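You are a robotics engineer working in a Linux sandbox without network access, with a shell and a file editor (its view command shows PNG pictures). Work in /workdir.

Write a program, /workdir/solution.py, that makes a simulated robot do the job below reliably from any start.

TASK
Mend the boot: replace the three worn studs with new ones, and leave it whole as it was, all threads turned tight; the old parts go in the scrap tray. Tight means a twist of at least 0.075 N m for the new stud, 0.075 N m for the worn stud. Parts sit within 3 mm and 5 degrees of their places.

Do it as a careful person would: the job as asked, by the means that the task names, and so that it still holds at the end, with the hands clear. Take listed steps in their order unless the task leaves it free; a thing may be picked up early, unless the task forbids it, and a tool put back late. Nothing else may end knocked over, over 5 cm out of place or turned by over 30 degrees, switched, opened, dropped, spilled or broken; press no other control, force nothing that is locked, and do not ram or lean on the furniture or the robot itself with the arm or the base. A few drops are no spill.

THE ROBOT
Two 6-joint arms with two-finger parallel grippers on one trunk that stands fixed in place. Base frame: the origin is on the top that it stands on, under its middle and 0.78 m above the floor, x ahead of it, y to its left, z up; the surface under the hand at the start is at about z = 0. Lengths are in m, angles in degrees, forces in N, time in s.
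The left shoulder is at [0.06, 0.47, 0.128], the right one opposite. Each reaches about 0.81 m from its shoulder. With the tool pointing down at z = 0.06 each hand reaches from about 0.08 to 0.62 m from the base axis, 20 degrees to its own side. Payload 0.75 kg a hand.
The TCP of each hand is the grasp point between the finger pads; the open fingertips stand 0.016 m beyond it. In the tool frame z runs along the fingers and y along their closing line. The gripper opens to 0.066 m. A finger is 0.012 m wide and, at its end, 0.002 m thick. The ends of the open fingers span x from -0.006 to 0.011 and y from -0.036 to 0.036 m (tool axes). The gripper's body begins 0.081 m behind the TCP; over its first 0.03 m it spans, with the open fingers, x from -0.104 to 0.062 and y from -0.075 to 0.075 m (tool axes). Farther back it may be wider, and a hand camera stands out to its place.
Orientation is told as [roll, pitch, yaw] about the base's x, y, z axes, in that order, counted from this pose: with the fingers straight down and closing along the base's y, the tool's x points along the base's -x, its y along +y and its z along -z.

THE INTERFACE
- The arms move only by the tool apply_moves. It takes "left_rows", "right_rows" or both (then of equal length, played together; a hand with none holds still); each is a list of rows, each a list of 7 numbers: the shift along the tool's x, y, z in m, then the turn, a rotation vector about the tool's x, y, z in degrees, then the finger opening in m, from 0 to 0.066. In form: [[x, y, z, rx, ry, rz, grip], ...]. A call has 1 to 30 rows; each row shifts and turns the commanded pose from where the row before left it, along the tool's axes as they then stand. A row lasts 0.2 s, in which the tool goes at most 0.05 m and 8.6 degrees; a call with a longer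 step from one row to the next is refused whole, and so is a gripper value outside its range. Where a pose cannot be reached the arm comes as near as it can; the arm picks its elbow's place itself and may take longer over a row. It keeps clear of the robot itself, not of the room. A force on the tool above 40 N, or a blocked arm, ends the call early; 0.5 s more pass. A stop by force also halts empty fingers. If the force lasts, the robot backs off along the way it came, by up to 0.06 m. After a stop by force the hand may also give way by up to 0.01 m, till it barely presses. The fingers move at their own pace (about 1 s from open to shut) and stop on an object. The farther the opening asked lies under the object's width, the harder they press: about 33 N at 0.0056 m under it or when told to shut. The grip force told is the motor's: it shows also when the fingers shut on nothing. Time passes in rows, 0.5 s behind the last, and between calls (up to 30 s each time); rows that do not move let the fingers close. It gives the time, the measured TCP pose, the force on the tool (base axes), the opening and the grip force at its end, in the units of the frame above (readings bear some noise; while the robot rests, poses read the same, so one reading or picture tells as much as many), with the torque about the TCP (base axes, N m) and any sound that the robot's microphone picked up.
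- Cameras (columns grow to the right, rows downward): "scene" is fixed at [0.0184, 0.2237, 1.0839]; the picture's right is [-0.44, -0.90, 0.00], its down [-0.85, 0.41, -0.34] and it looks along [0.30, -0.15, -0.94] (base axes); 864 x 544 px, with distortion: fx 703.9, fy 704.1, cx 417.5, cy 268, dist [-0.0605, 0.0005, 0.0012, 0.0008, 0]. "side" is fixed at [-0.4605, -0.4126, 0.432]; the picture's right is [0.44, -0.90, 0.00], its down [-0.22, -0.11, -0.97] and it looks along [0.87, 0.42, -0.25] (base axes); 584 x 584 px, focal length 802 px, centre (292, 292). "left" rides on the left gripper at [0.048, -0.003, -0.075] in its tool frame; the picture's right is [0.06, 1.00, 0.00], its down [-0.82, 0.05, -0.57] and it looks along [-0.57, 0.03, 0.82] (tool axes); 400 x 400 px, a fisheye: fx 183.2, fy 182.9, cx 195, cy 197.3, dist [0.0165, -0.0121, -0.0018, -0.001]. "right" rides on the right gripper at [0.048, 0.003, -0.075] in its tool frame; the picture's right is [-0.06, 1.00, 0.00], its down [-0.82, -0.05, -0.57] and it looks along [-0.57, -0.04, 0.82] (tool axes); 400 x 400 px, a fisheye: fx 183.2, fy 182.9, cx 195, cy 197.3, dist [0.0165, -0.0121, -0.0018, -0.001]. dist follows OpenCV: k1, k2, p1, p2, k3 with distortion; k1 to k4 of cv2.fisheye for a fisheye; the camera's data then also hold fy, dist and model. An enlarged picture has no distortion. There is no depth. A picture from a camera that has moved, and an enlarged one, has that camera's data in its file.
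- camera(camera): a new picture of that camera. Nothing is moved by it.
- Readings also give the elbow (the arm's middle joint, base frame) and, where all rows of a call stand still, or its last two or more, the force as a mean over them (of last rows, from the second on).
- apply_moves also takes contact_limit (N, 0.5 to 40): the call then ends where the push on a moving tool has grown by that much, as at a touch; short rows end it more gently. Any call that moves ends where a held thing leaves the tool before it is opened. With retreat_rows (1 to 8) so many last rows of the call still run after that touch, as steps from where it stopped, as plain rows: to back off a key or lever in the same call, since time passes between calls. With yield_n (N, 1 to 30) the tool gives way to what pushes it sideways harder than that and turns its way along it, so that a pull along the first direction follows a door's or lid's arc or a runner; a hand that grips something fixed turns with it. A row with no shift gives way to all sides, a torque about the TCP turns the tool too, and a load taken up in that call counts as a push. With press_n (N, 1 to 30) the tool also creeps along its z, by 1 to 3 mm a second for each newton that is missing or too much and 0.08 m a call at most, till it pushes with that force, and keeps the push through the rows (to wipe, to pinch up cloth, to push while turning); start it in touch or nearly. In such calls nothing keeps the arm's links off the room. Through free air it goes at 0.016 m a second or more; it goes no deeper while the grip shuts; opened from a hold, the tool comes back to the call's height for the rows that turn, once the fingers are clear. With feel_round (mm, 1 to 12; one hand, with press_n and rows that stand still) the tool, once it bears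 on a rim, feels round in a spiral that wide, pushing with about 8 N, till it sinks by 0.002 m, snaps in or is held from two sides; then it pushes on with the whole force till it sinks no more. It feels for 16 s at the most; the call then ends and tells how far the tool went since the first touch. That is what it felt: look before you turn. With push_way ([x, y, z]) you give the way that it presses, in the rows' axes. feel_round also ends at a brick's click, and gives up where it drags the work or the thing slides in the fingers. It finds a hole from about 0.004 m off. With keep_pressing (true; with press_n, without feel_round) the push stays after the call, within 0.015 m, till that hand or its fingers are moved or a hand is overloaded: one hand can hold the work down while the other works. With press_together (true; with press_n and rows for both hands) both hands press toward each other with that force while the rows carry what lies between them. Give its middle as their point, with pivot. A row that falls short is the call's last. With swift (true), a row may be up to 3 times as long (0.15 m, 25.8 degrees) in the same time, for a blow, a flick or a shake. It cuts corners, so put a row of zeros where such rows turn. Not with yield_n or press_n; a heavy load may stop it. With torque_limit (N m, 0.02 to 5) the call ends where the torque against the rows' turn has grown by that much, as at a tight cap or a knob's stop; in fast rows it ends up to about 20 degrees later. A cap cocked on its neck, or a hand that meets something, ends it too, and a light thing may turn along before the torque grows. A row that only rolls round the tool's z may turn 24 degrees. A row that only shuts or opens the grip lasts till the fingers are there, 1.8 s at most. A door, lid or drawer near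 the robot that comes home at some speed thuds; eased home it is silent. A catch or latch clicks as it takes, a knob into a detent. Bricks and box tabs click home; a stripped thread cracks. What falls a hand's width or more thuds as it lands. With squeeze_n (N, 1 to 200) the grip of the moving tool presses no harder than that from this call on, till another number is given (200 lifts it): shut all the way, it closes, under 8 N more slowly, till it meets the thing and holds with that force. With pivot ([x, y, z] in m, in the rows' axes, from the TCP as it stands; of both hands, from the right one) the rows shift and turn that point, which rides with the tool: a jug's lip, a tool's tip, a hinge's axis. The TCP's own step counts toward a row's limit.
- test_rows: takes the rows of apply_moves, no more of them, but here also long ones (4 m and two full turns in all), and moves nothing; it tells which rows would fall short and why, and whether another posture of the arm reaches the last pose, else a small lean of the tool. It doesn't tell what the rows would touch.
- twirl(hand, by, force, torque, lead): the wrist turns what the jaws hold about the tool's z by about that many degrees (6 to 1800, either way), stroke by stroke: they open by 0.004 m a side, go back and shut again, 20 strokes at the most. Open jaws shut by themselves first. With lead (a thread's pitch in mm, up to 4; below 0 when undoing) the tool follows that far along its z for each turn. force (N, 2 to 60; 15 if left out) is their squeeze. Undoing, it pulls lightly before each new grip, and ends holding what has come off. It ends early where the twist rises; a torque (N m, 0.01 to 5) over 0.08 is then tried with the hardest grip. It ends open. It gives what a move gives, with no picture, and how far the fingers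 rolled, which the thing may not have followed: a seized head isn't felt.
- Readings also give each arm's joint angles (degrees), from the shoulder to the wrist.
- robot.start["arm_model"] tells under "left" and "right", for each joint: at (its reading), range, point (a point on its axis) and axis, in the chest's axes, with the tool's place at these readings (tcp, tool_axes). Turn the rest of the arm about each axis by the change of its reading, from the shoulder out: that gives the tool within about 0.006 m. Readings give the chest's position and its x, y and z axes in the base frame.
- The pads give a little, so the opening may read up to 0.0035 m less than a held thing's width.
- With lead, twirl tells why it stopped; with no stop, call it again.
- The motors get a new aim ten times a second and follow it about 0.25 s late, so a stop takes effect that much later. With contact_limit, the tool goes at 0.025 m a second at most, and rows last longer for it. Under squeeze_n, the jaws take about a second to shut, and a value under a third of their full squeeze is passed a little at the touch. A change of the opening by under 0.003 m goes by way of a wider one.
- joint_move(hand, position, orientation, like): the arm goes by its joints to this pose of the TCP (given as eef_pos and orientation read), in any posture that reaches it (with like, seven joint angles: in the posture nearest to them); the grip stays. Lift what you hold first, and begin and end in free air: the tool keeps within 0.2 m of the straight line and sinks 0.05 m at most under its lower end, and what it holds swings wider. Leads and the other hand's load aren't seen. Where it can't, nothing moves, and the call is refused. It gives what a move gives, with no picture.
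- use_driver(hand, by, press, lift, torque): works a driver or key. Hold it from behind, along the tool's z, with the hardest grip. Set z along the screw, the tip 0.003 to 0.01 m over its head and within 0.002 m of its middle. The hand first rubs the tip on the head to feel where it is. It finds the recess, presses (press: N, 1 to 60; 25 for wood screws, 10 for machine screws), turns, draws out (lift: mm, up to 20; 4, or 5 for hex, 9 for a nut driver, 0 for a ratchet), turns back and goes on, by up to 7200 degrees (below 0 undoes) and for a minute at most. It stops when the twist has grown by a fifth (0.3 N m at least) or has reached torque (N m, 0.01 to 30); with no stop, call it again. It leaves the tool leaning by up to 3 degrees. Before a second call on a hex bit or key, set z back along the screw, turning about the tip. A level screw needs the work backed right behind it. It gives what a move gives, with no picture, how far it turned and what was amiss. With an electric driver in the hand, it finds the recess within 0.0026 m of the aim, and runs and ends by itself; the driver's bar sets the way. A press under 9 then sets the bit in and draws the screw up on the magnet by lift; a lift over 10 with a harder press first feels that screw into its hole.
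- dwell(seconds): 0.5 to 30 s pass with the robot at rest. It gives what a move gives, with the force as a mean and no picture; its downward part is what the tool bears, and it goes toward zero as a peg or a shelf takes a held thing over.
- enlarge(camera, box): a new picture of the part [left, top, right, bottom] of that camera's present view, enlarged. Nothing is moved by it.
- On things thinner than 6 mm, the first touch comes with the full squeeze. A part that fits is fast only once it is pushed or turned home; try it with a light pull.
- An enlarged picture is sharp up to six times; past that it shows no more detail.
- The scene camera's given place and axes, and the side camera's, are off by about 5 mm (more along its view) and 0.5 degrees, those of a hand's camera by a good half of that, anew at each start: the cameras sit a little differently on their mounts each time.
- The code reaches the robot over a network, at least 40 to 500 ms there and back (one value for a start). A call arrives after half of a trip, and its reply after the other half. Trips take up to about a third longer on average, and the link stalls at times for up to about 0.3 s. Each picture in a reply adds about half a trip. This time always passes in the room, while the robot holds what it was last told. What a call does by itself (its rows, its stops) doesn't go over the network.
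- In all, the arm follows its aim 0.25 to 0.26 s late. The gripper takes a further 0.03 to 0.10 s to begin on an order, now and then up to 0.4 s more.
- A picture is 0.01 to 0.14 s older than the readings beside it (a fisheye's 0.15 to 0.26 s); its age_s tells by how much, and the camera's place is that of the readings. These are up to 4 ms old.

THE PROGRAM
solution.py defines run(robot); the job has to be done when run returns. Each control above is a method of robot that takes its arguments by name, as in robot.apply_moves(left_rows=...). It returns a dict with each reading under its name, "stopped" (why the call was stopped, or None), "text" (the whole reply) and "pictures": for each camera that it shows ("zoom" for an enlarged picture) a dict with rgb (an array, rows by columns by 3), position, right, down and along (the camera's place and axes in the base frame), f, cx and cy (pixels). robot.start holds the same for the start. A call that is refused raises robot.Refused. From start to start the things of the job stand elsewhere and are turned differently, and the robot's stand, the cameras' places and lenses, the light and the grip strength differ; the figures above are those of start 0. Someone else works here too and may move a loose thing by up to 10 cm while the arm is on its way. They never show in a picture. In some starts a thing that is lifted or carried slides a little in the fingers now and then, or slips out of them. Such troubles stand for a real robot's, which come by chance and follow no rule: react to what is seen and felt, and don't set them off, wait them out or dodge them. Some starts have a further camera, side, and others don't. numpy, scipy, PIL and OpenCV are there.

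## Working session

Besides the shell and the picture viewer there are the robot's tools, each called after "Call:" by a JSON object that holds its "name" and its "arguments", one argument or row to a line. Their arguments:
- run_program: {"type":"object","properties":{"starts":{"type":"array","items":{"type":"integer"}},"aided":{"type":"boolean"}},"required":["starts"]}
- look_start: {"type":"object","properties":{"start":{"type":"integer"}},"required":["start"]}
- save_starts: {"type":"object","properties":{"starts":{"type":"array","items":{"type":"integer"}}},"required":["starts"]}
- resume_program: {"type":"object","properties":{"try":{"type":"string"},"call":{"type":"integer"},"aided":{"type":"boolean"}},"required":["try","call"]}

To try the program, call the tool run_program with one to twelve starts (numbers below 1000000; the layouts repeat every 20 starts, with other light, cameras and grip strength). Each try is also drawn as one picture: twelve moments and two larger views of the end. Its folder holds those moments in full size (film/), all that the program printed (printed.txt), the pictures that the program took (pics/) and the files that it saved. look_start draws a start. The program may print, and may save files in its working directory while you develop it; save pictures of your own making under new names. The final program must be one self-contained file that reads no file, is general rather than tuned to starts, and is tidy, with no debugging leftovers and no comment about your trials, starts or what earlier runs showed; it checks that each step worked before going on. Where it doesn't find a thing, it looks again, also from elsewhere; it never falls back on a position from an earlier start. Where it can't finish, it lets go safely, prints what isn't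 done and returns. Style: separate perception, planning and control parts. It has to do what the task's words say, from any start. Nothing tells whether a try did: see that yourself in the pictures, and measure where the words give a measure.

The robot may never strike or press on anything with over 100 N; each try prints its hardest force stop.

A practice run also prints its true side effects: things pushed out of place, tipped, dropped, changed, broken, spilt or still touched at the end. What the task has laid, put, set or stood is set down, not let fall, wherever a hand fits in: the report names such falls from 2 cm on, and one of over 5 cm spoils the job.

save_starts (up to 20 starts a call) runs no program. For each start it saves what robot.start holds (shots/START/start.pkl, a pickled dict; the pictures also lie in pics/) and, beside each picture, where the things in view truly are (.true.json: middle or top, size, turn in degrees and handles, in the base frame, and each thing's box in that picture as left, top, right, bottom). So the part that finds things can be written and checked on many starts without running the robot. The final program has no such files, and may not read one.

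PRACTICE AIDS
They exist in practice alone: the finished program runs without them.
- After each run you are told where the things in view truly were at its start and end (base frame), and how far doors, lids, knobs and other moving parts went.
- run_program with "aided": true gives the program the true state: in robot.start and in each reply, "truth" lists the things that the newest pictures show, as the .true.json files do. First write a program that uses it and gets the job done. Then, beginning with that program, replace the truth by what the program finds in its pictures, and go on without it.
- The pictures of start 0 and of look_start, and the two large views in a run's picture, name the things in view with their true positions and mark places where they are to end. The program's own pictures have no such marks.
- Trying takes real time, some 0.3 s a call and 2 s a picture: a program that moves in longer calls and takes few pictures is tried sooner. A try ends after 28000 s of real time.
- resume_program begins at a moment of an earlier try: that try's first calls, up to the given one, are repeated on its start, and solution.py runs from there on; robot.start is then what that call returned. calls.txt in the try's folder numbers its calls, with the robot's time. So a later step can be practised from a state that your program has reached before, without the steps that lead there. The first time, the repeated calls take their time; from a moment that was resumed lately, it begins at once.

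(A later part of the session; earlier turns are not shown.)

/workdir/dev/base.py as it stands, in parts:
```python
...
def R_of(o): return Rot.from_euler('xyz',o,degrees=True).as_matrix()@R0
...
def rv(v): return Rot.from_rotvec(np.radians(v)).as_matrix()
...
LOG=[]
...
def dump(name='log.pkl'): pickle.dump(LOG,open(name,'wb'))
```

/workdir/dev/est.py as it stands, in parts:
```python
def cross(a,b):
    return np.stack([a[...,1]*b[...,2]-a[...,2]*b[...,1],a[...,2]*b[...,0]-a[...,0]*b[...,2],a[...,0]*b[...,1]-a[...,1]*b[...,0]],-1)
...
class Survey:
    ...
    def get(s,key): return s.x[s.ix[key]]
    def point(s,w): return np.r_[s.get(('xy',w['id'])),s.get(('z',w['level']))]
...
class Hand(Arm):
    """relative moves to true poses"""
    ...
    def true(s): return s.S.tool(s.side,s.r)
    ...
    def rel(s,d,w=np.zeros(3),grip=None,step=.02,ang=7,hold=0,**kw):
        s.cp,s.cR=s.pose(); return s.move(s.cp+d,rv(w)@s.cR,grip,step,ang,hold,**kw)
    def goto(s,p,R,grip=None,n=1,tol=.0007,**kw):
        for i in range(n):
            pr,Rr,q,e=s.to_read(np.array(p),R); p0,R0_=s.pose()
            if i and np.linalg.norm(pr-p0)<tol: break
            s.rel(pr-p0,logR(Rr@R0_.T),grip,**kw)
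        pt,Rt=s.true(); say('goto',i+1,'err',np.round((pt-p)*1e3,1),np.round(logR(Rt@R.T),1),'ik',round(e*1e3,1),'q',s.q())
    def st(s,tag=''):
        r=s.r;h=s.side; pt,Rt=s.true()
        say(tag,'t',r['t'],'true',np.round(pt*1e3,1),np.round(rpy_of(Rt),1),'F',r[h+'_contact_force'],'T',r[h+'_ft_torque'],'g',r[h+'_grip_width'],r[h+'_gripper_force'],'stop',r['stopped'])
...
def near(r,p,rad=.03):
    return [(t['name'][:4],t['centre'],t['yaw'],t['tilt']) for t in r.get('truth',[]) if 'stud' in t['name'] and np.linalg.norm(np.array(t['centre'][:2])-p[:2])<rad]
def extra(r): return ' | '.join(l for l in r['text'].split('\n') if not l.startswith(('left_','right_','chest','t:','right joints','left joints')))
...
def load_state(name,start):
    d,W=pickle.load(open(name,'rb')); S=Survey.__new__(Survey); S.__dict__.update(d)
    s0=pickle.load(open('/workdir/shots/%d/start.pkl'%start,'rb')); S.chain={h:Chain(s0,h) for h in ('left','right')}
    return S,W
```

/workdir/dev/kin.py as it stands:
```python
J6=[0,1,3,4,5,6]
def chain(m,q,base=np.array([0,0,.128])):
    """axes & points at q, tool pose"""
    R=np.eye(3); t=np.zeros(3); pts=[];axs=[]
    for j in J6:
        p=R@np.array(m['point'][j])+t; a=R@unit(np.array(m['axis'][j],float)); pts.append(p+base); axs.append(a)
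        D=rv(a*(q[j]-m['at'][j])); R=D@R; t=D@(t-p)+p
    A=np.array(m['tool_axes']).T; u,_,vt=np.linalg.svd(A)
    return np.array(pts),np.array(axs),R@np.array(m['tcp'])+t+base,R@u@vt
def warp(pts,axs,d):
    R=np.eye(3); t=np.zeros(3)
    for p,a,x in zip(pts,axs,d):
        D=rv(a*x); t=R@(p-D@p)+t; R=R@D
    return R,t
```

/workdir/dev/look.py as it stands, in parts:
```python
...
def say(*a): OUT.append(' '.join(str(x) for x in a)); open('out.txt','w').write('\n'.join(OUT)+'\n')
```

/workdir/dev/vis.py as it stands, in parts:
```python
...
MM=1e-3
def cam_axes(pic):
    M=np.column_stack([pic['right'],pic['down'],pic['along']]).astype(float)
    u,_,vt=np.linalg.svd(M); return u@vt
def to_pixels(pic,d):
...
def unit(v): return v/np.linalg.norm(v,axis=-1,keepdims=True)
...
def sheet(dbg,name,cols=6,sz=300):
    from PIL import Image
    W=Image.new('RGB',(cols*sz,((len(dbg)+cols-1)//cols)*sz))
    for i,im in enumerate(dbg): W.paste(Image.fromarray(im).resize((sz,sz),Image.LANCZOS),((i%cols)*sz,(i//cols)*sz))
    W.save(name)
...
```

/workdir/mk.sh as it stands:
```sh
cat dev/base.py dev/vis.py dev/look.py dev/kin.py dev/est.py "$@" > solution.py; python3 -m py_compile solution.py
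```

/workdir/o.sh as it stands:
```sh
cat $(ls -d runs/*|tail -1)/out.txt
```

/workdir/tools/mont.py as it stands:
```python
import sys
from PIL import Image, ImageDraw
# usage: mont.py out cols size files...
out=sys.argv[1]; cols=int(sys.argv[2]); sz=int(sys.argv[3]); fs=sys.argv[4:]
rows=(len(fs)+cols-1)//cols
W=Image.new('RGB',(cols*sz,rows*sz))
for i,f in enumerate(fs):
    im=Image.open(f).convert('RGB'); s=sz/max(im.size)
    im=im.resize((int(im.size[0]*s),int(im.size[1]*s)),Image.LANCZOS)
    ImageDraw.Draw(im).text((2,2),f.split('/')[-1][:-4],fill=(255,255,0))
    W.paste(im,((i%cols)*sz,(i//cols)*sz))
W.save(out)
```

```bash
cd /workdir; sh o.sh | tail -n +16; d=$(ls -d runs/*|tail -1); tail -22 $d/calls.txt | tr '\n' ';';  python3 tools/mont.py pics/m.png 5 380 $(ls $d/pics/*.png | tail -10)
```

```text
down t 44.5 true [ 351.1 -151.2  158.2] [ 0.   0.4 30. ] F [0.2, 0.3, 0.9] T [-0.16, 0.07, -0.02] g 0.0301 0.0 stop None
  look {0: 0.9, 3: 0.6, 6: 1.1, 7: 0.5, 8: 0.6} resid [-0.32  0.3  -0.11  0.09  0.07  0.03] mount [-1.6 -1.6  0.4  0.2  0.   0. ] sd [0.3 0.4 1.3]
shut t 48.3 true [ 351.5 -151.7  158. ] [-0.2  0.2 30.5] F [-1.7, -2.8, -0.7] T [0.09, -0.15, 0.12] g 0.0209 13.3 stop None
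twirl t 111.2 true [ 351.5 -151.3  159.4] [   0.3   -0.3 -146.2] F [-0.7, -0.8, -0.6] T [0.07, -0.16, 0.01] g 0.0657 0.0 stop None
fingers rolled: -290.0 | strokes: 5
[('worn', [0.352, -0.151, 0.145], 35.0, 0)]
twirl t 157.1 true [ 353.  -151.   160.8] [-0.2  0.3 32.1] F [-1.0, -1.8, -0.4] T [0.14, -0.07, 0.04] g 0.0258 0.1 stop None
fingers rolled: -360.0 | strokes: 4
[('worn', [0.352, -0.151, 0.146], 32.0, 0)]
twirl t 199.2 true [ 352.9 -150.7  161.2] [ 0.2  0.4 30.2] F [-3.2, -2.9, -1.6] T [0.1, -0.1, 0.01] g 0.0456 0.0 stop None
fingers rolled: -360.0 | strokes: 4
[('worn', [0.352, -0.151, 0.147], 30.0, 0)]
twirl t 244.1 true [ 353.2 -151.   163.2] [ 0.3  0.3 28.2] F [1.1, 0.7, -0.2] T [0.05, -0.01, 0.02] g 0.0456 0.1 stop None
fingers rolled: -360.0 | strokes: 4
[('worn', [0.352, -0.151, 0.148], 28.0, 0)]
twirl t 280.7 true [ 353.  -150.4  164.5] [ 0.6  0.4 27.5] F [-1.2, -2.6, -0.7] T [0.08, -0.16, -0.02] g 0.0258 0.0 stop None
fingers rolled: -360.0 | strokes: 4
[('worn', [0.352, -0.151, 0.149], 28.0, 0)]
twirl t 317.6 true [ 353.5 -151.   164. ] [ 0.4  0.  26. ] F [0.5, 0.4, -0.5] T [0.11, 0.04, 0.0] g 0.0258 0.0 stop None
fingers rolled: -360.0 | strokes: 4
[('worn', [0.352, -0.151, 0.15], 26.0, 0)]
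up t 319.7 true [ 353.1 -150.5  184.7] [ 0.1  0.6 26.5] F [2.0, 1.8, 2.4] T [-0.12, 0.16, 0.0] g 0.0 11.3 stop stopped in row 6 (right hand): the held thing left the tool; the commanded pose is now the measured one
[('worn', [0.352, -0.151, 0.15], 27.0, 0)]
52 44.5 s apply_moves;53 45.5 s apply_moves;54 45.6 s camera;55 46.5 s enlarge;56 46.8 s enlarge;57 48.3 s apply_moves;58 48.4 s enlarge;59 111.2 s twirl;60 111.3 s enlarge;61 157.1 s twirl;62 157.2 s enlarge;63 199.2 s twirl;64 199.3 s enlarge;65 244.1 s twirl;66 244.2 s enlarge;67 280.7 s twirl;68 280.8 s enlarge;69 317.6 s twirl;70 317.7 s enlarge;71 319.7 s apply_moves;72 319.9 s enlarge;73 320.0 s enlarge;
```

View /workdir/pics/m.png

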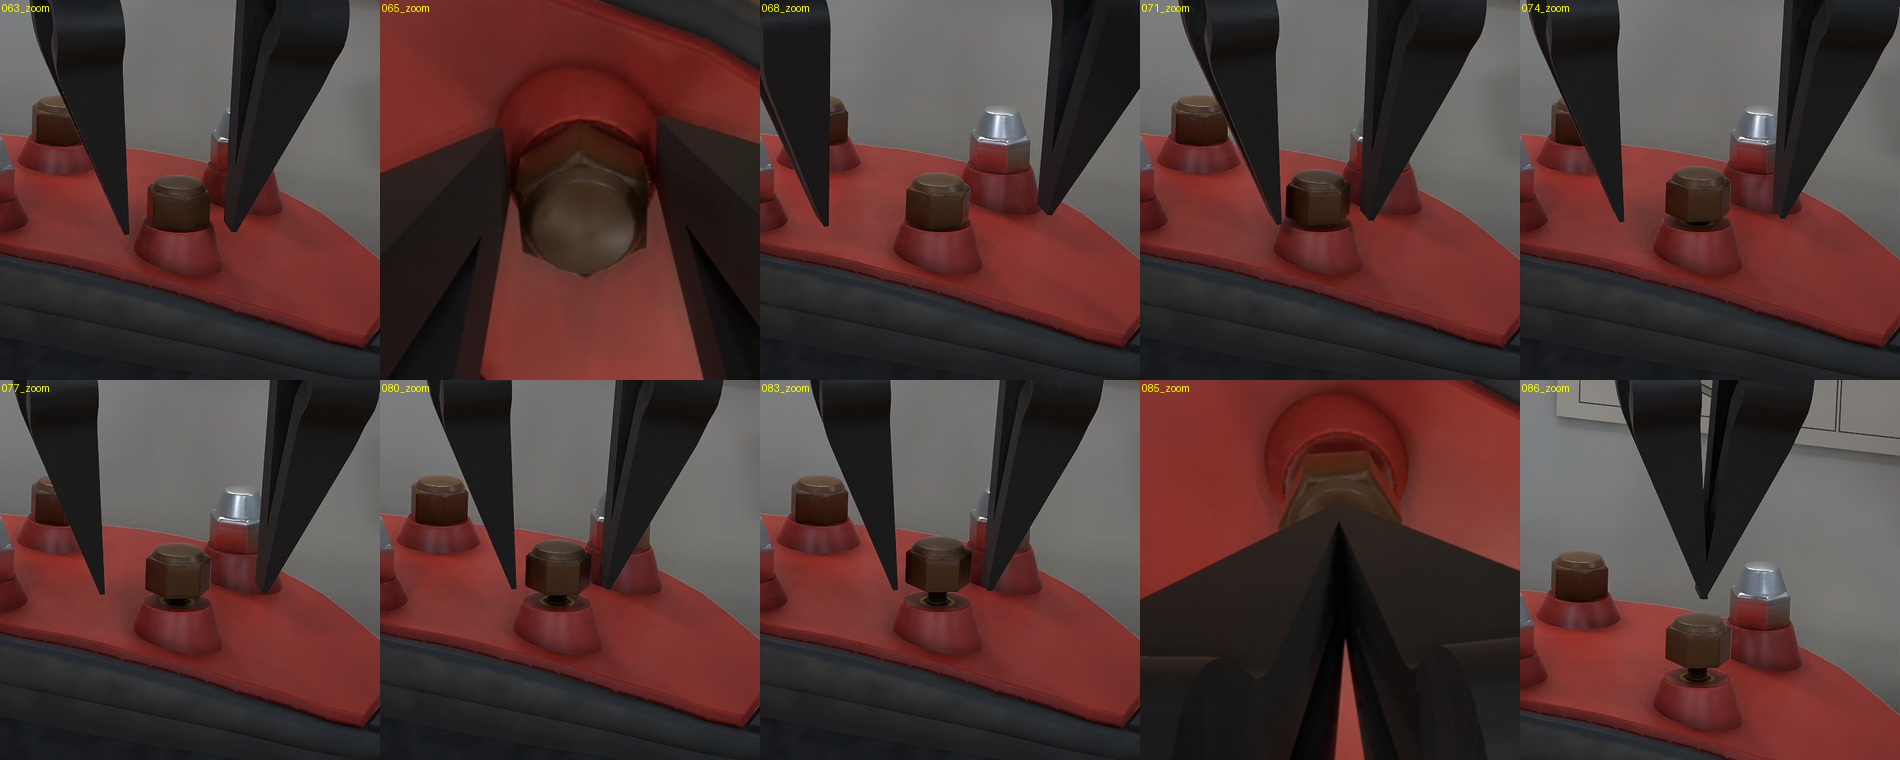

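```bash
cd /workdir; cat >> dev/est.py <<'EOF'
def roll(a,deg,dz=0,grip=None,rate=20,hold=0,**kw):
    if grip is not None: a.grip=grip
    n=int(max(1,np.ceil(abs(deg)/rate)))
    a.r=a.robot.apply_moves(**{a.side+'_rows':[[0,0,dz/n,0,0,deg/n,a.grip]]*n+[[0,0,0,0,0,0,a.grip]]*hold},**kw); return a.r
def grip(a,g,**kw):
    a.grip=g; a.r=a.robot.apply_moves(**{a.side+'_rows':[[0,0,0,0,0,0,g]]},**kw); return a.r
def side_pic(a,P,half=33):
    pic=a.S.__dict__.get('sidepic')
    if pic is None:
        s0=pickle.load(open('/workdir/shots/%d/start.pkl'%START,'rb')); pic=s0['pictures']['side']
    u=to_pixels(pic,cam_axes(pic).T@(P-pic['position'])); half=max(half,49)
    a.pic([u[0]-half,u[1]-half,u[0]+half,u[1]+half],cam='side'); return near({'truth':LOG[-1]['truth']},P)
EOF
cat > dev/e4.py <<'EOF'
START=0
def run(robot):
    S,W=load_state('/workdir/runs/006_start0/state.pkl',0)
    a=Hand(robot,'right',S); P=W[0]['p']; a.seen=True; a.st('begin')
    a.goto(P+[0,0,.0235],R_of([0,0,56]),.027,n=4); 
    for k in range(8):
        grip(a,0,squeeze_n=15); a.st('shut')
        roll(a,-60,0); a.st('rolled')
        roll(a,0,-.004,hold=2); a.st('pull'); say(extra(a.r),a.r['right_mean force'],near(a.r,P))
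        n=near(a.r,P)
        if n and n[0][1][2]>.1525: break
        roll(a,0,.004); grip(a,.027); roll(a,60)
    say(side_pic(a,P))
    a.rel(np.array([0,0,.012]),step=.004); a.st('up'); say(side_pic(a,P)); a.pic([150,130,240,220])
    a.rel(np.array([0,0,.02]),step=.004); a.st('up'); say(side_pic(a,P+[0,0,.02])); a.pic([150,110,240,200])
    a.rel(np.array([.02,0,.0]),step=.01); a.pic([150,90,240,180])
    dump()
EOF
sh mk.sh dev/e4.py
```

```text
(no output)
```

Call:
{"name": "resume_program", "arguments": {
  "try": "006_start0",
  "call": 69,
  "aided": true
}}

```text
start 0: the program ran to its end; ended at 296 s after 16 calls; force stops 0; side effects: worn stud is still touched; picture: runs/007_start0/film.png
truly, at the start (base frame, m): new stud middle [0.405, 0.035, 0.148], turned 180.0 degrees; new stud middle [0.255, 0.09, 0.032], turned 180.0 degrees; new stud middle [0.255, 0.043, 0.032], turned 180.0 degrees; new stud middle [0.35, -0.091, 0.148], turned 180.0 degrees; new stud middle [0.412, -0.151, 0.148], turned 180.0 degrees; new stud middle [0.255, -0.004, 0.032], turned 180.0 degrees; worn stud middle [0.36, 0.035, 0.145], turned 180.0 degrees; worn stud middle [0.414, -0.091, 0.145], turned 180.0 degrees; worn stud middle [0.352, -0.151, 0.145], turned 180.0 degrees; scrap tray top [0.268, -0.19, 0.016], turned 180.0 degrees; black football boot middle [0.383, -0.071, 0.078], turned 180.0 degrees; scrap tray middle [0.268, -0.19, 0.023], turned 180.0 degrees; iron last middle [0.33, -0.07, 0.051], turned 180.0 degrees; microfibre cloth middle [0.37, 0.57, 0.006]; sponge middle [0.29, 0.3, 0.016]; nail brush middle [0.45, 0.3, 0.017], turned 10.0 degrees
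truly, at the end (base frame, m): new stud middle [0.404, 0.035, 0.148], turned 180.0 degrees; new stud middle [0.255, 0.09, 0.032], turned 180.0 degrees; new stud middle [0.255, 0.043, 0.032], turned 180.0 degrees; new stud middle [0.35, -0.091, 0.148], turned 180.0 degrees; new stud middle [0.412, -0.151, 0.148], turned 180.0 degrees; new stud middle [0.255, -0.004, 0.032], turned 180.0 degrees; worn stud middle [0.359, 0.035, 0.145], turned 180.0 degrees; worn stud middle [0.414, -0.091, 0.145], turned 180.0 degrees; worn stud middle [0.367, -0.151, 0.194], turned -145.0 degrees; scrap tray top [0.268, -0.19, 0.016], turned 180.0 degrees; black football boot middle [0.383, -0.071, 0.078], turned 180.0 degrees; scrap tray middle [0.268, -0.19, 0.023], turned 180.0 degrees; iron last middle [0.33, -0.07, 0.051], turned 180.0 degrees; loafer middle [0.36, -0.42, 0.042], turned 0.0 degrees; microfibre cloth middle [0.37, 0.57, 0.006]; sponge middle [0.29, 0.3, 0.016]
truly, parts that move: middle drawer of the bench slides from 0 (shut) to 360 (open) mm: 0 at the start, 0 to 0 on the way, 0 at the end
```

```bash
cd /workdir; sh o.sh; d=$(ls -d runs/*|tail -1); tail -1 $d/calls.txt;  python3 tools/mont.py pics/m.png 3 560 $(ls $d/pics/*zoom.png | tail -6)
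```

```text
begin t 280.1 true [ 351.7 -150.7  168.3] [  0.8  -0.4 153.9] F [-1.2, -0.5, -0.8] T [0.11, -0.17, 0.01] g 0.0261 0.1 stop None
goto 4 err [-0.  -0.3  0.8] [ 0.2 -0.1 -0.1] ik 0.0 q [49.5 16.3 80.9 -5.8 84.  -8.3]
shut t 287.4 true [ 351.7 -151.7  165.4] [-0.  -0.3 56.1] F [6.1, 6.6, 0.2] T [-0.04, 0.13, -0.02] g 0.0175 16.3 stop None
rolled t 288.9 true [ 352.1 -152.1  165.7] [ -0.4   0.1 115.7] F [3.7, 3.5, 0.0] T [-0.01, 0.07, -0.04] g 0.0175 16.0 stop None
pull t 290.1 true [ 350.8 -152.5  167.7] [ -0.1   0.3 116.1] F [0.2, -0.8, -2.6] T [0.17, -0.1, 0.02] g 0.0175 16.4 stop None
 [1.21, 1.32, -2.57] [('worn', [0.35, -0.152, 0.153], -146.0, 1)]
[('worn', [0.35, -0.152, 0.153], -146.0, 1)]
up t 291.8 true [ 350.2 -153.   176.9] [  0.3   0.5 116.4] F [1.0, 0.1, -3.4] T [0.19, -0.12, -0.01] g 0.0175 16.2 stop None
[('worn', [0.35, -0.152, 0.162], -146.0, 1)]
up t 293.9 true [ 350.1 -152.6  197.1] [  0.2   0.4 116.8] F [0.2, 0.8, -3.2] T [0.15, -0.1, 0.03] g 0.0175 15.6 stop None
[('worn', [0.35, -0.152, 0.183], -146.0, 1)]
85 295.6 s enlarge
```

View /workdir/pics/m.png

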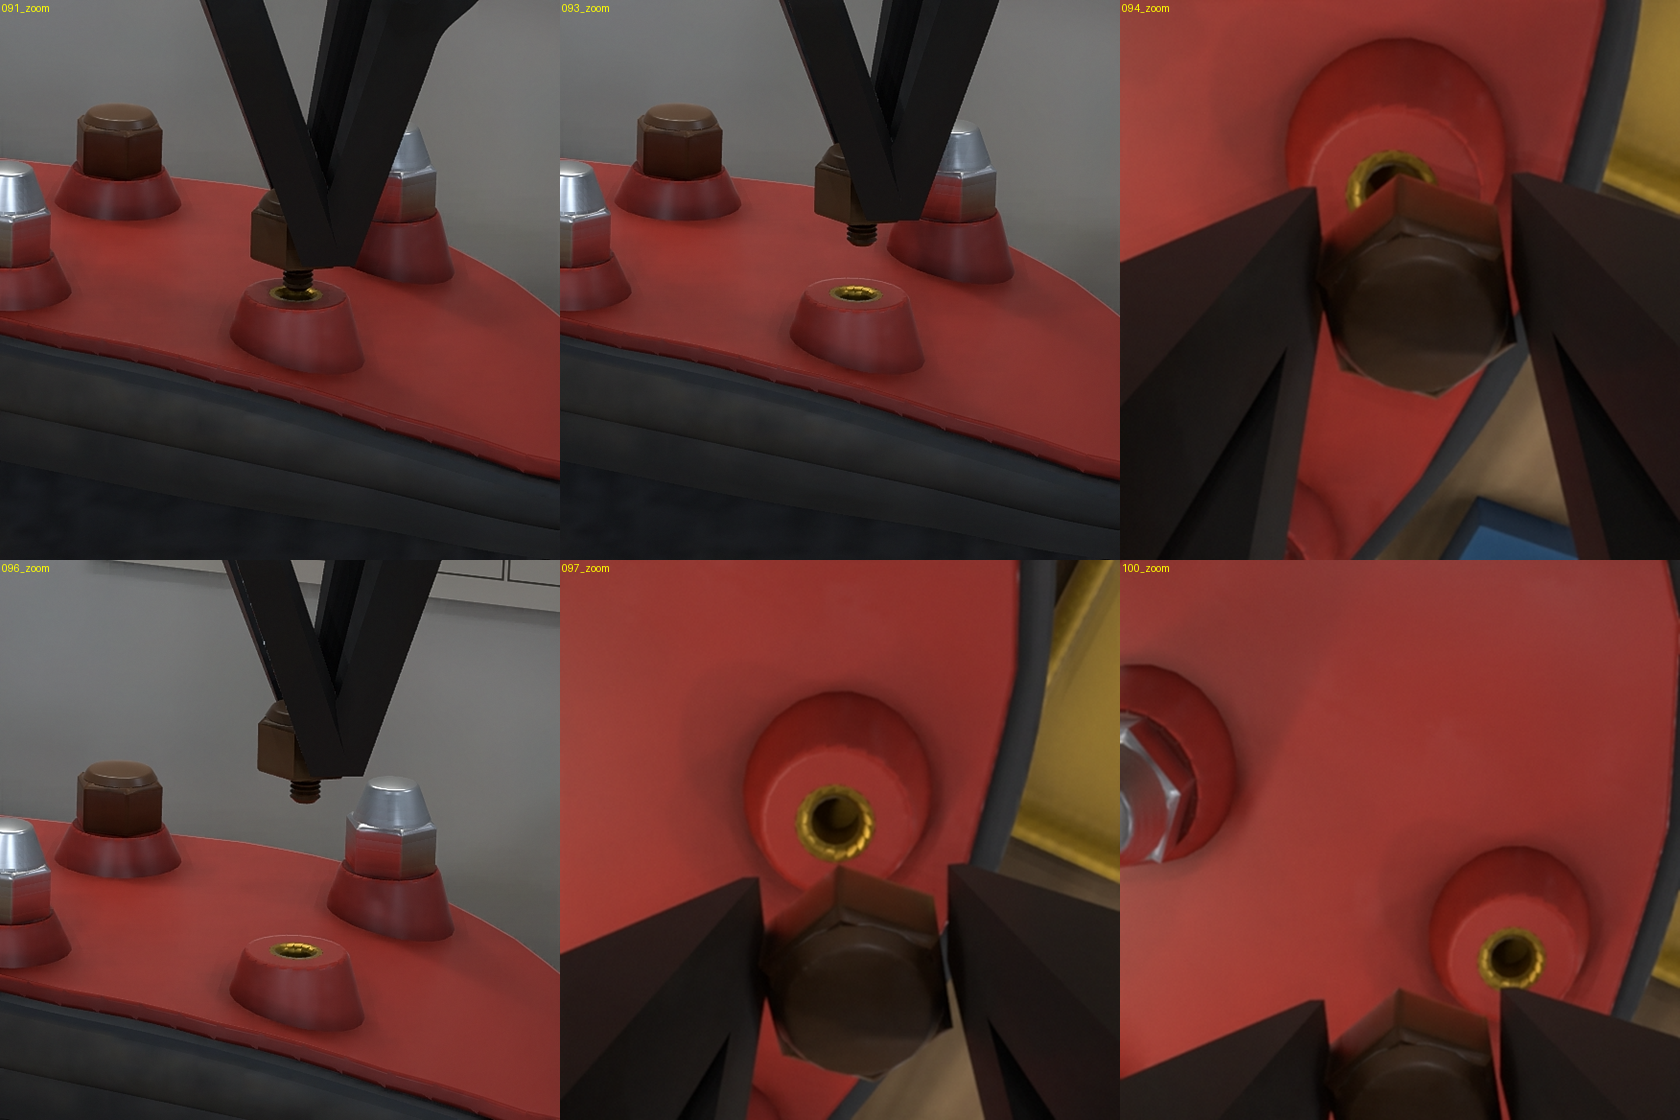

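```bash
cd /workdir; cat > dev/t4.py <<'EOF'
for f in ('base','vis','look','kin','est'): exec(open(f'dev/{f}.py').read())
L=[l for l in pickle.load(open('runs/006_start0/log.pkl','rb')) if l['tag']=='fing']
S,W=load_state('runs/006_start0/state.pkl',0)
m=S.get(('right','mount')); Ct=S.mount['right'][0]+m[:3]; Rt=rv(m[3:])@S.mount['right'][1]; print(Ct,S.mount['right'][0])
def line_fit(g,a,b,reach=5):
    for it in range(3):
        t=np.linspace(.12,.88,30)[:,None]; p=a+(b-a)*t; d=unit(b-a); n=np.array([-d[1],d[0]]); o=np.linspace(-reach,reach,41)
        q=p[:,None]+o[None,:,None]*n; v=map_coordinates(g,[q[...,1],q[...,0]],order=1); gr=abs(np.gradient(v,axis=1)); gr=np.clip(gr-.5*gr.max(1,keepdims=True),0,None)
        off=(gr*o).sum(1)/gr.sum(1); k=np.polyfit(t[:,0],off,1,w=1/(1+abs(off-np.median(off))*2)); a,b=a+n*k[1],b+n*(k[0]+k[1]); reach=3
    return a,b
def inter(l1,l2):
    h=lambda l:np.cross(np.r_[l[0],1],np.r_[l[1],1]); x=np.cross(h(l1),h(l2)); return x[:2]/x[2]
obs=[];dbg=[]
for l in L:
    pic=l['pic']; w=l['r']['right_grip_width']; g=cv2.GaussianBlur(pic['rgb'][...,0].astype(np.float32),(0,0),.7); im=cv2.resize(pic['rgb'],None,fx=2,fy=2)
    pr=lambda P:to_pixels(pic,(np.array(P)*MM-Ct)@Rt)
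    for s in (-1,1):
        y=s*w/2*1e3; z=18.5
        A=pr([6,y,z]);B=pr([-6,y,z]);Bf=pr([-10,y,z-20]);A2=pr([6,y+s*2,z]);An=pr([10,y+s*10,z-18])
        l1=line_fit(g,A,B,8);l2=line_fit(g,B,Bf,8);l3=line_fit(g,A2,An,8)
        a,b=inter(l1,l3),inter(l1,l2); obs.append((s,w,pic,l1,l2,l3))
        for ll in (l1,l2,l3): cv2.line(im,tuple((ll[0]*2+.5).round().astype(int)),tuple((ll[1]*2+.5).round().astype(int)),(0,255,0),1)
    dbg.append(im)
sheet(dbg,'pics/m.png',3,600)
def res(x):
    out=[]
    for s,w,pic,*ls in obs:
        y=s*(w/2*1e3+x[0]); z=x[1]; c=np.array([0,x[2],0])
        segs=[([x[3],y,z],[x[4],y,z]),([x[4],y,z],[x[5],y+s*x[9],z-20]),([x[3],y+s*x[6],z],[x[7],y+s*x[8],z-18])]
        for sgm,l in zip(segs,ls):
            u=to_pixels(pic,((np.array(sgm)+c)*MM-Ct)@Rt); d=unit(u[1]-u[0]); out+=[np.cross(d,p-u[0])/pic['f']*100 for p in l]
    return np.array(out)
s=least_squares(res,[0,18,0,6,-6,-10,2,10,10,0],loss='soft_l1',f_scale=.1); print(s.x,s.fun.std(),np.round(s.fun,2))
EOF
python3 dev/t4.py 2>/dev/null
```

```text
[ 0.0466  0.0017 -0.075 ] [ 0.0482  0.0033 -0.0754]
[-0.0078 16.4554  0.2985  8.4467 -1.1164 -7.6491  2.2884 12.1547 10.1641  1.7118] 0.7477337422692937 [-0.09  0.16 -0.06 -0.11  0.02  0.    0.19 -0.17 -0.06 -0.05  0.31  3.83 -0.03  0.15 -0.01  0.02  0.02  0.04  0.11 -0.18 -0.04 -0.14 -0.35 -0.38 -0.24  0.03
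 -0.12 -0.1  -0.05 -0.04  0.3   0.03  0.12 -0.   -0.18 -0.2   0.01  0.18  0.11  0.26  0.03  0.03  0.07 -0.21 -0.1  -0.29 -0.18 -0.23  0.02  0.07  0.68 -1.83
 -1.22 -1.19  0.07  0.03  0.64  2.4   1.61  1.66]
```

View /workdir/pics/m.png

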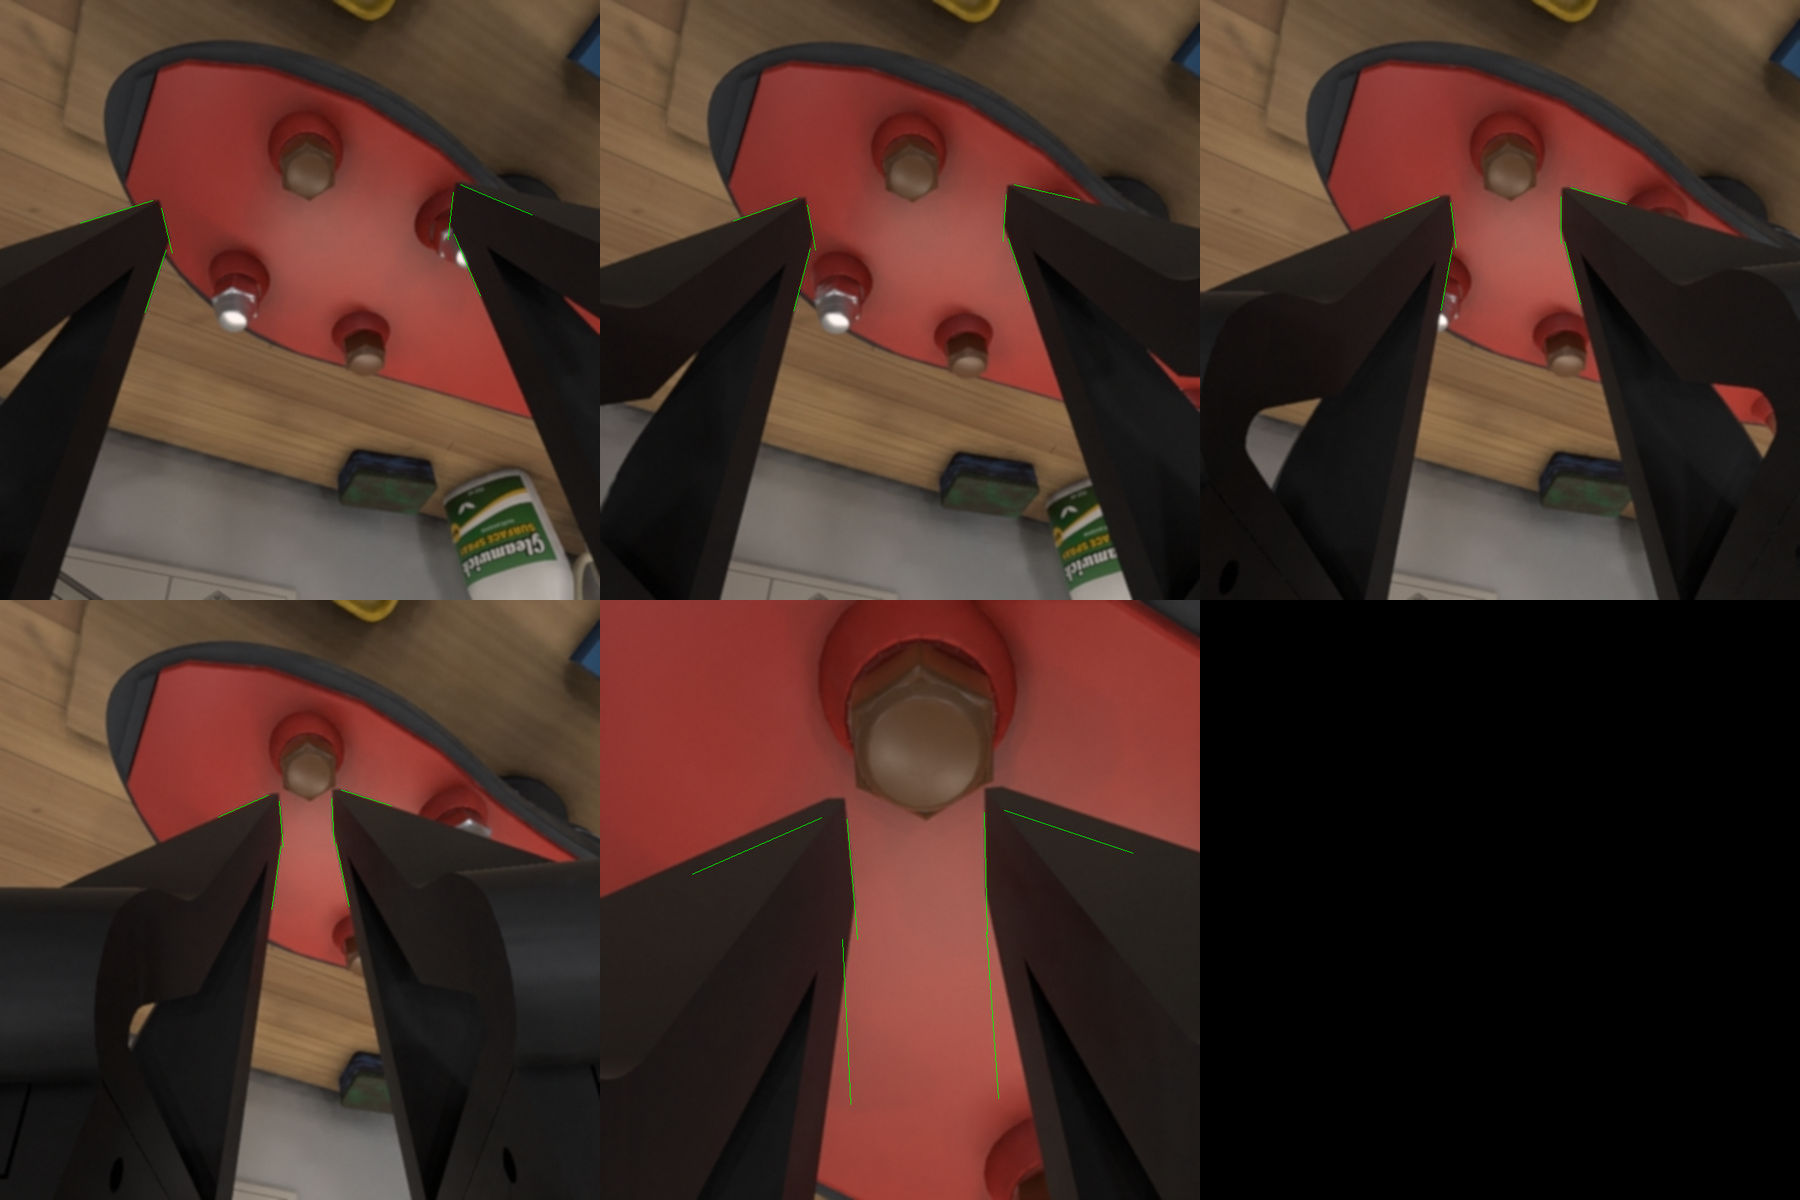

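```bash
cd /workdir; python3 - <<'EOF'
s=open('dev/t4.py').read()
s=s.replace("z=18.5","z=16.45").replace("A=pr([6,y,z]);B=pr([-6,y,z]);Bf=pr([-10,y,z-20]);A2=pr([6,y+s*2,z]);An=pr([10,y+s*10,z-18])","y+=.3;A=pr([8.4,y,z]);B=pr([-1.1,y,z]);Bf=pr([-7.6,y+s*1.7,z-20]);A2=pr([8.4,y+s*2.3,z]);An=pr([12.1,y+s*10.1,z-18])").replace(",8);",",4);").replace(",8)\n",",4)\n")
s=s.replace("segs=[([x[3],y,z],[x[4],y,z]),([x[4],y,z],[x[5],y+s*x[9],z-20]),([x[3],y+s*x[6],z],[x[7],y+s*x[8],z-18])]","segs=[([x[3],y,z],[x[4],y,x[10]]),([x[4],y,x[10]],[x[5],y+s*x[9],z-20]),([x[3],y+s*x[6],z],[x[7],y+s*x[8],z-18])]").replace("10,10,0],loss","10,10,0,16],loss")
s+="""
J=s.jac; print(np.sqrt(np.diag(np.linalg.pinv(J.T@J)))*.1)
"""
open('dev/t4.py','w').write(s)
EOF
python3 dev/t4.py 2>/dev/null; python3 -c "
from PIL import Image
W=Image.new('RGB',(1600,800))
W.paste(Image.open('runs/007_start0/pics/096_zoom.png').crop((230,110,410,290)).resize((800,800),Image.BICUBIC),(0,0))
W.paste(Image.open('runs/006_start0/pics/063_zoom.png').crop((160,220,400,460)).resize((800,800),Image.BICUBIC),(800,0))
W.point(lambda v:int(255*(v/255)**0.6)).save('pics/m.png')"
```

```text
[ 0.0466  0.0017 -0.075 ] [ 0.0482  0.0033 -0.0754]
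[-0.0194 16.5029  0.3024  8.4291 -1.1575 -8.2825  2.7274 12.0657 10.7806  2.0325 16.6253] 0.13555235856643238 [ 0.03  0.05 -0.06 -0.04 -0.08 -0.1   0.04  0.04 -0.04 -0.09 -0.63 -0.47  0.09  0.05  0.02 -0.02 -0.1  -0.08  0.01  0.01 -0.07 -0.05 -0.25 -0.21 -0.13 -0.12
 -0.15 -0.19 -0.19 -0.19  0.18  0.19  0.13  0.17 -0.02 -0.03  0.1   0.09  0.08  0.07 -0.12 -0.15 -0.   -0.06 -0.06 -0.05 -0.01 -0.03  0.07  0.06  0.05  0.05
 -0.01 -0.04  0.03  0.06  0.04  0.04 -0.11 -0.11]
[0.0443 0.2385 0.0205 0.3535 0.1624 0.3029 0.9645 0.3228 0.8933 0.1177 0.2338]
```

View /workdir/pics/m.png

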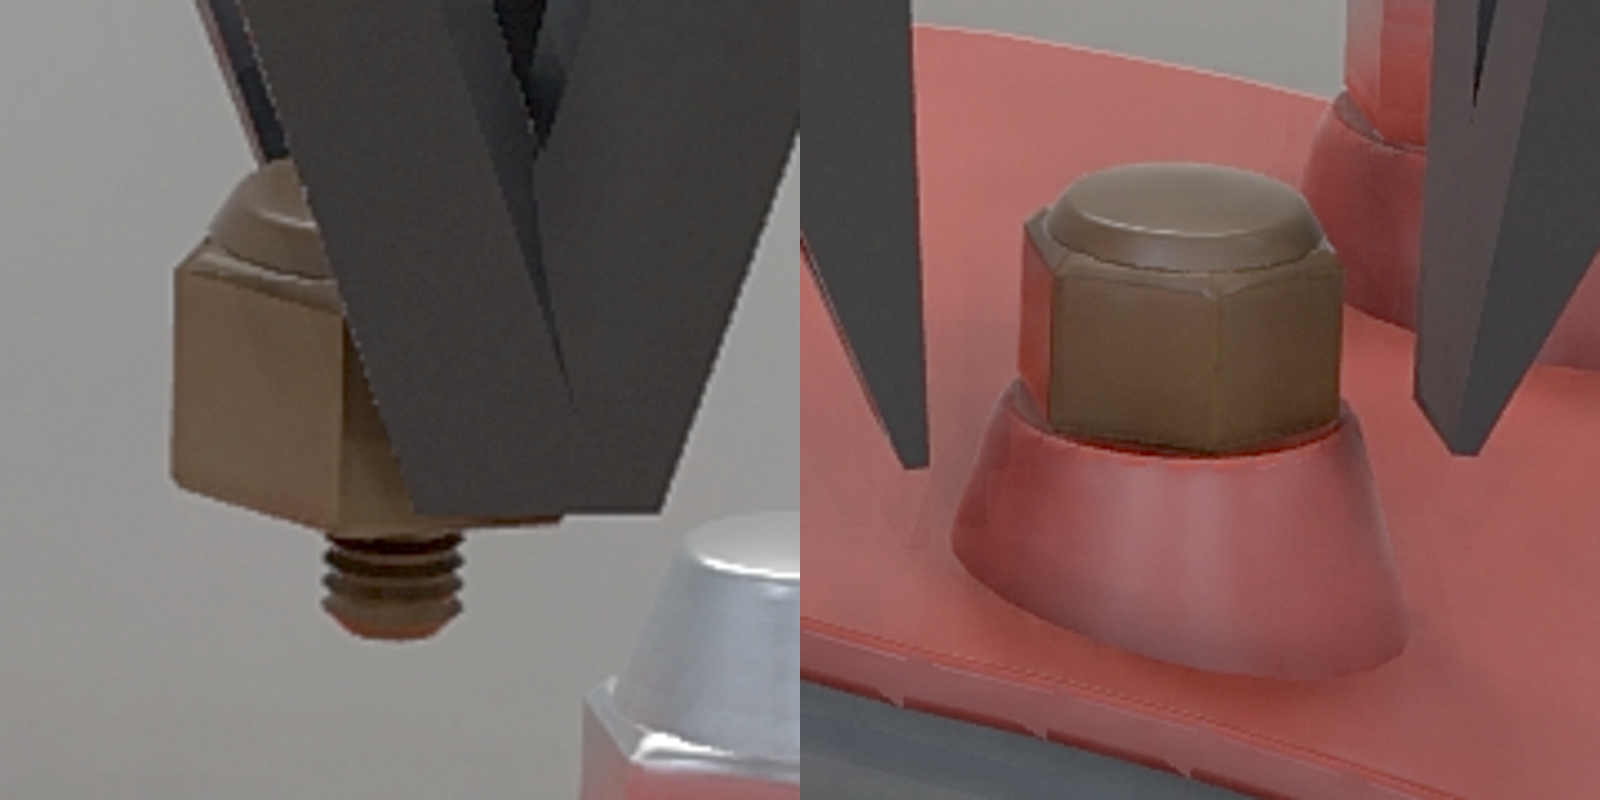

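```bash
cd /workdir; cat > dev/e5.py <<'EOF'
START=0
def run(robot):
    S,W=load_state('/workdir/runs/006_start0/state.pkl',0)
    a=Hand(robot,'right',S); a.seen=True
    P=np.array([.33,-.2,.27])
    s0=robot.start['pictures']
    for yaw in (15,60,105,150):
        a.goto(P,R_of([0,0,yaw]),.03,n=2,hold=2); p,R=a.true()
        for cam,half in (('side',135),('scene',130)):
            pic=s0[cam]; u=to_pixels(pic,cam_axes(pic).T@(p+[0,0,.08]-pic['position'])); H,Wd=pic['rgb'].shape[:2]; u=np.clip(u,half,[Wd-half,H-half])
            a.pic([u[0]-half,u[1]-half,u[0]+half,u[1]+half],cam=cam); LOG[-1]['pose']=(p,R)
    dump()
EOF
sh mk.sh dev/e5.py
```

```text
(no output)
```

Call:
{"name": "run_program", "arguments": {
  "starts": [0]
}}

```text
start 0: the program ran to its end; ended at 16 s after 16 calls; force stops 0; side effects: none; picture: runs/008_start0/film.png
truly, at the start (base frame, m): new stud middle [0.405, 0.035, 0.148], turned 180.0 degrees; new stud middle [0.255, 0.09, 0.032], turned 180.0 degrees; new stud middle [0.255, 0.043, 0.032], turned 180.0 degrees; new stud middle [0.35, -0.091, 0.148], turned 180.0 degrees; new stud middle [0.412, -0.151, 0.148], turned 180.0 degrees; new stud middle [0.255, -0.004, 0.032], turned 180.0 degrees; worn stud middle [0.36, 0.035, 0.145], turned 180.0 degrees; worn stud middle [0.414, -0.091, 0.145], turned 180.0 degrees; worn stud middle [0.352, -0.151, 0.145], turned 180.0 degrees; scrap tray top [0.268, -0.19, 0.016], turned 180.0 degrees; black football boot middle [0.383, -0.071, 0.078], turned 180.0 degrees; scrap tray middle [0.268, -0.19, 0.023], turned 180.0 degrees; iron last middle [0.33, -0.07, 0.051], turned 180.0 degrees; microfibre cloth middle [0.37, 0.57, 0.006]; sponge middle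 [0.29, 0.3, 0.016]; nail brush middle [0.45, 0.3, 0.017], turned 10.0 degrees
truly, at the end (base frame, m): new stud middle [0.405, 0.035, 0.148], turned 180.0 degrees; new stud middle [0.255, 0.09, 0.032], turned 180.0 degrees; new stud middle [0.255, 0.043, 0.032], turned 180.0 degrees; new stud middle [0.35, -0.091, 0.148], turned 180.0 degrees; new stud middle [0.412, -0.151, 0.148], turned 180.0 degrees; new stud middle [0.255, -0.004, 0.032], turned 180.0 degrees; worn stud middle [0.36, 0.035, 0.145], turned 180.0 degrees; worn stud middle [0.414, -0.091, 0.145], turned 180.0 degrees; worn stud middle [0.352, -0.151, 0.145], turned 180.0 degrees; scrap tray top [0.268, -0.19, 0.016], turned 180.0 degrees; black football boot middle [0.383, -0.071, 0.078], turned 180.0 degrees; scrap tray middle [0.268, -0.19, 0.023], turned 180.0 degrees; iron last middle [0.33, -0.07, 0.051], turned 180.0 degrees; loafer middle [0.36, -0.42, 0.042], turned 0.0 degrees; microfibre cloth middle [0.37, 0.57, 0.006]; sponge middle [0.29, 0.3, 0.016]
```

```bash
cd /workdir; cat > dev/t5.py <<'EOF'
for f in ('base','vis','look','kin','est'): exec(open(f'dev/{f}.py').read())
import glob
L=pickle.load(open(sorted(glob.glob('runs/*'))[-1]+'/log.pkl','rb')); dbg=[]
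for l in L[0::2]+L[1::2]:
    pic=l['pic']; p,R=l['pose']; im=(255*(pic['rgb']/255)**.6).astype(np.uint8)
    pr=lambda P:tuple(to_pixels(pic,(p+R@np.array(P)*MM-pic['position'])@cam_axes(pic)).round().astype(int))
    for z in (-81,):
        c=[(-104,-75,z),(62,-75,z),(62,75,z),(-104,75,z)]
        for i in range(4): cv2.line(im,pr(c[i]),pr(c[(i+1)%4]),(0,255,0) if i!=1 else (255,0,0),1)
    cv2.line(im,pr((0,0,16)),pr((0,0,-200)),(255,255,0),1)
    H,Wd=im.shape[:2]; dbg.append(im[:,(Wd-H)//2:(Wd-H)//2+H])
sheet(dbg,'pics/m.png',4,480)
EOF
python3 dev/t5.py
```

```text
(no output)
```

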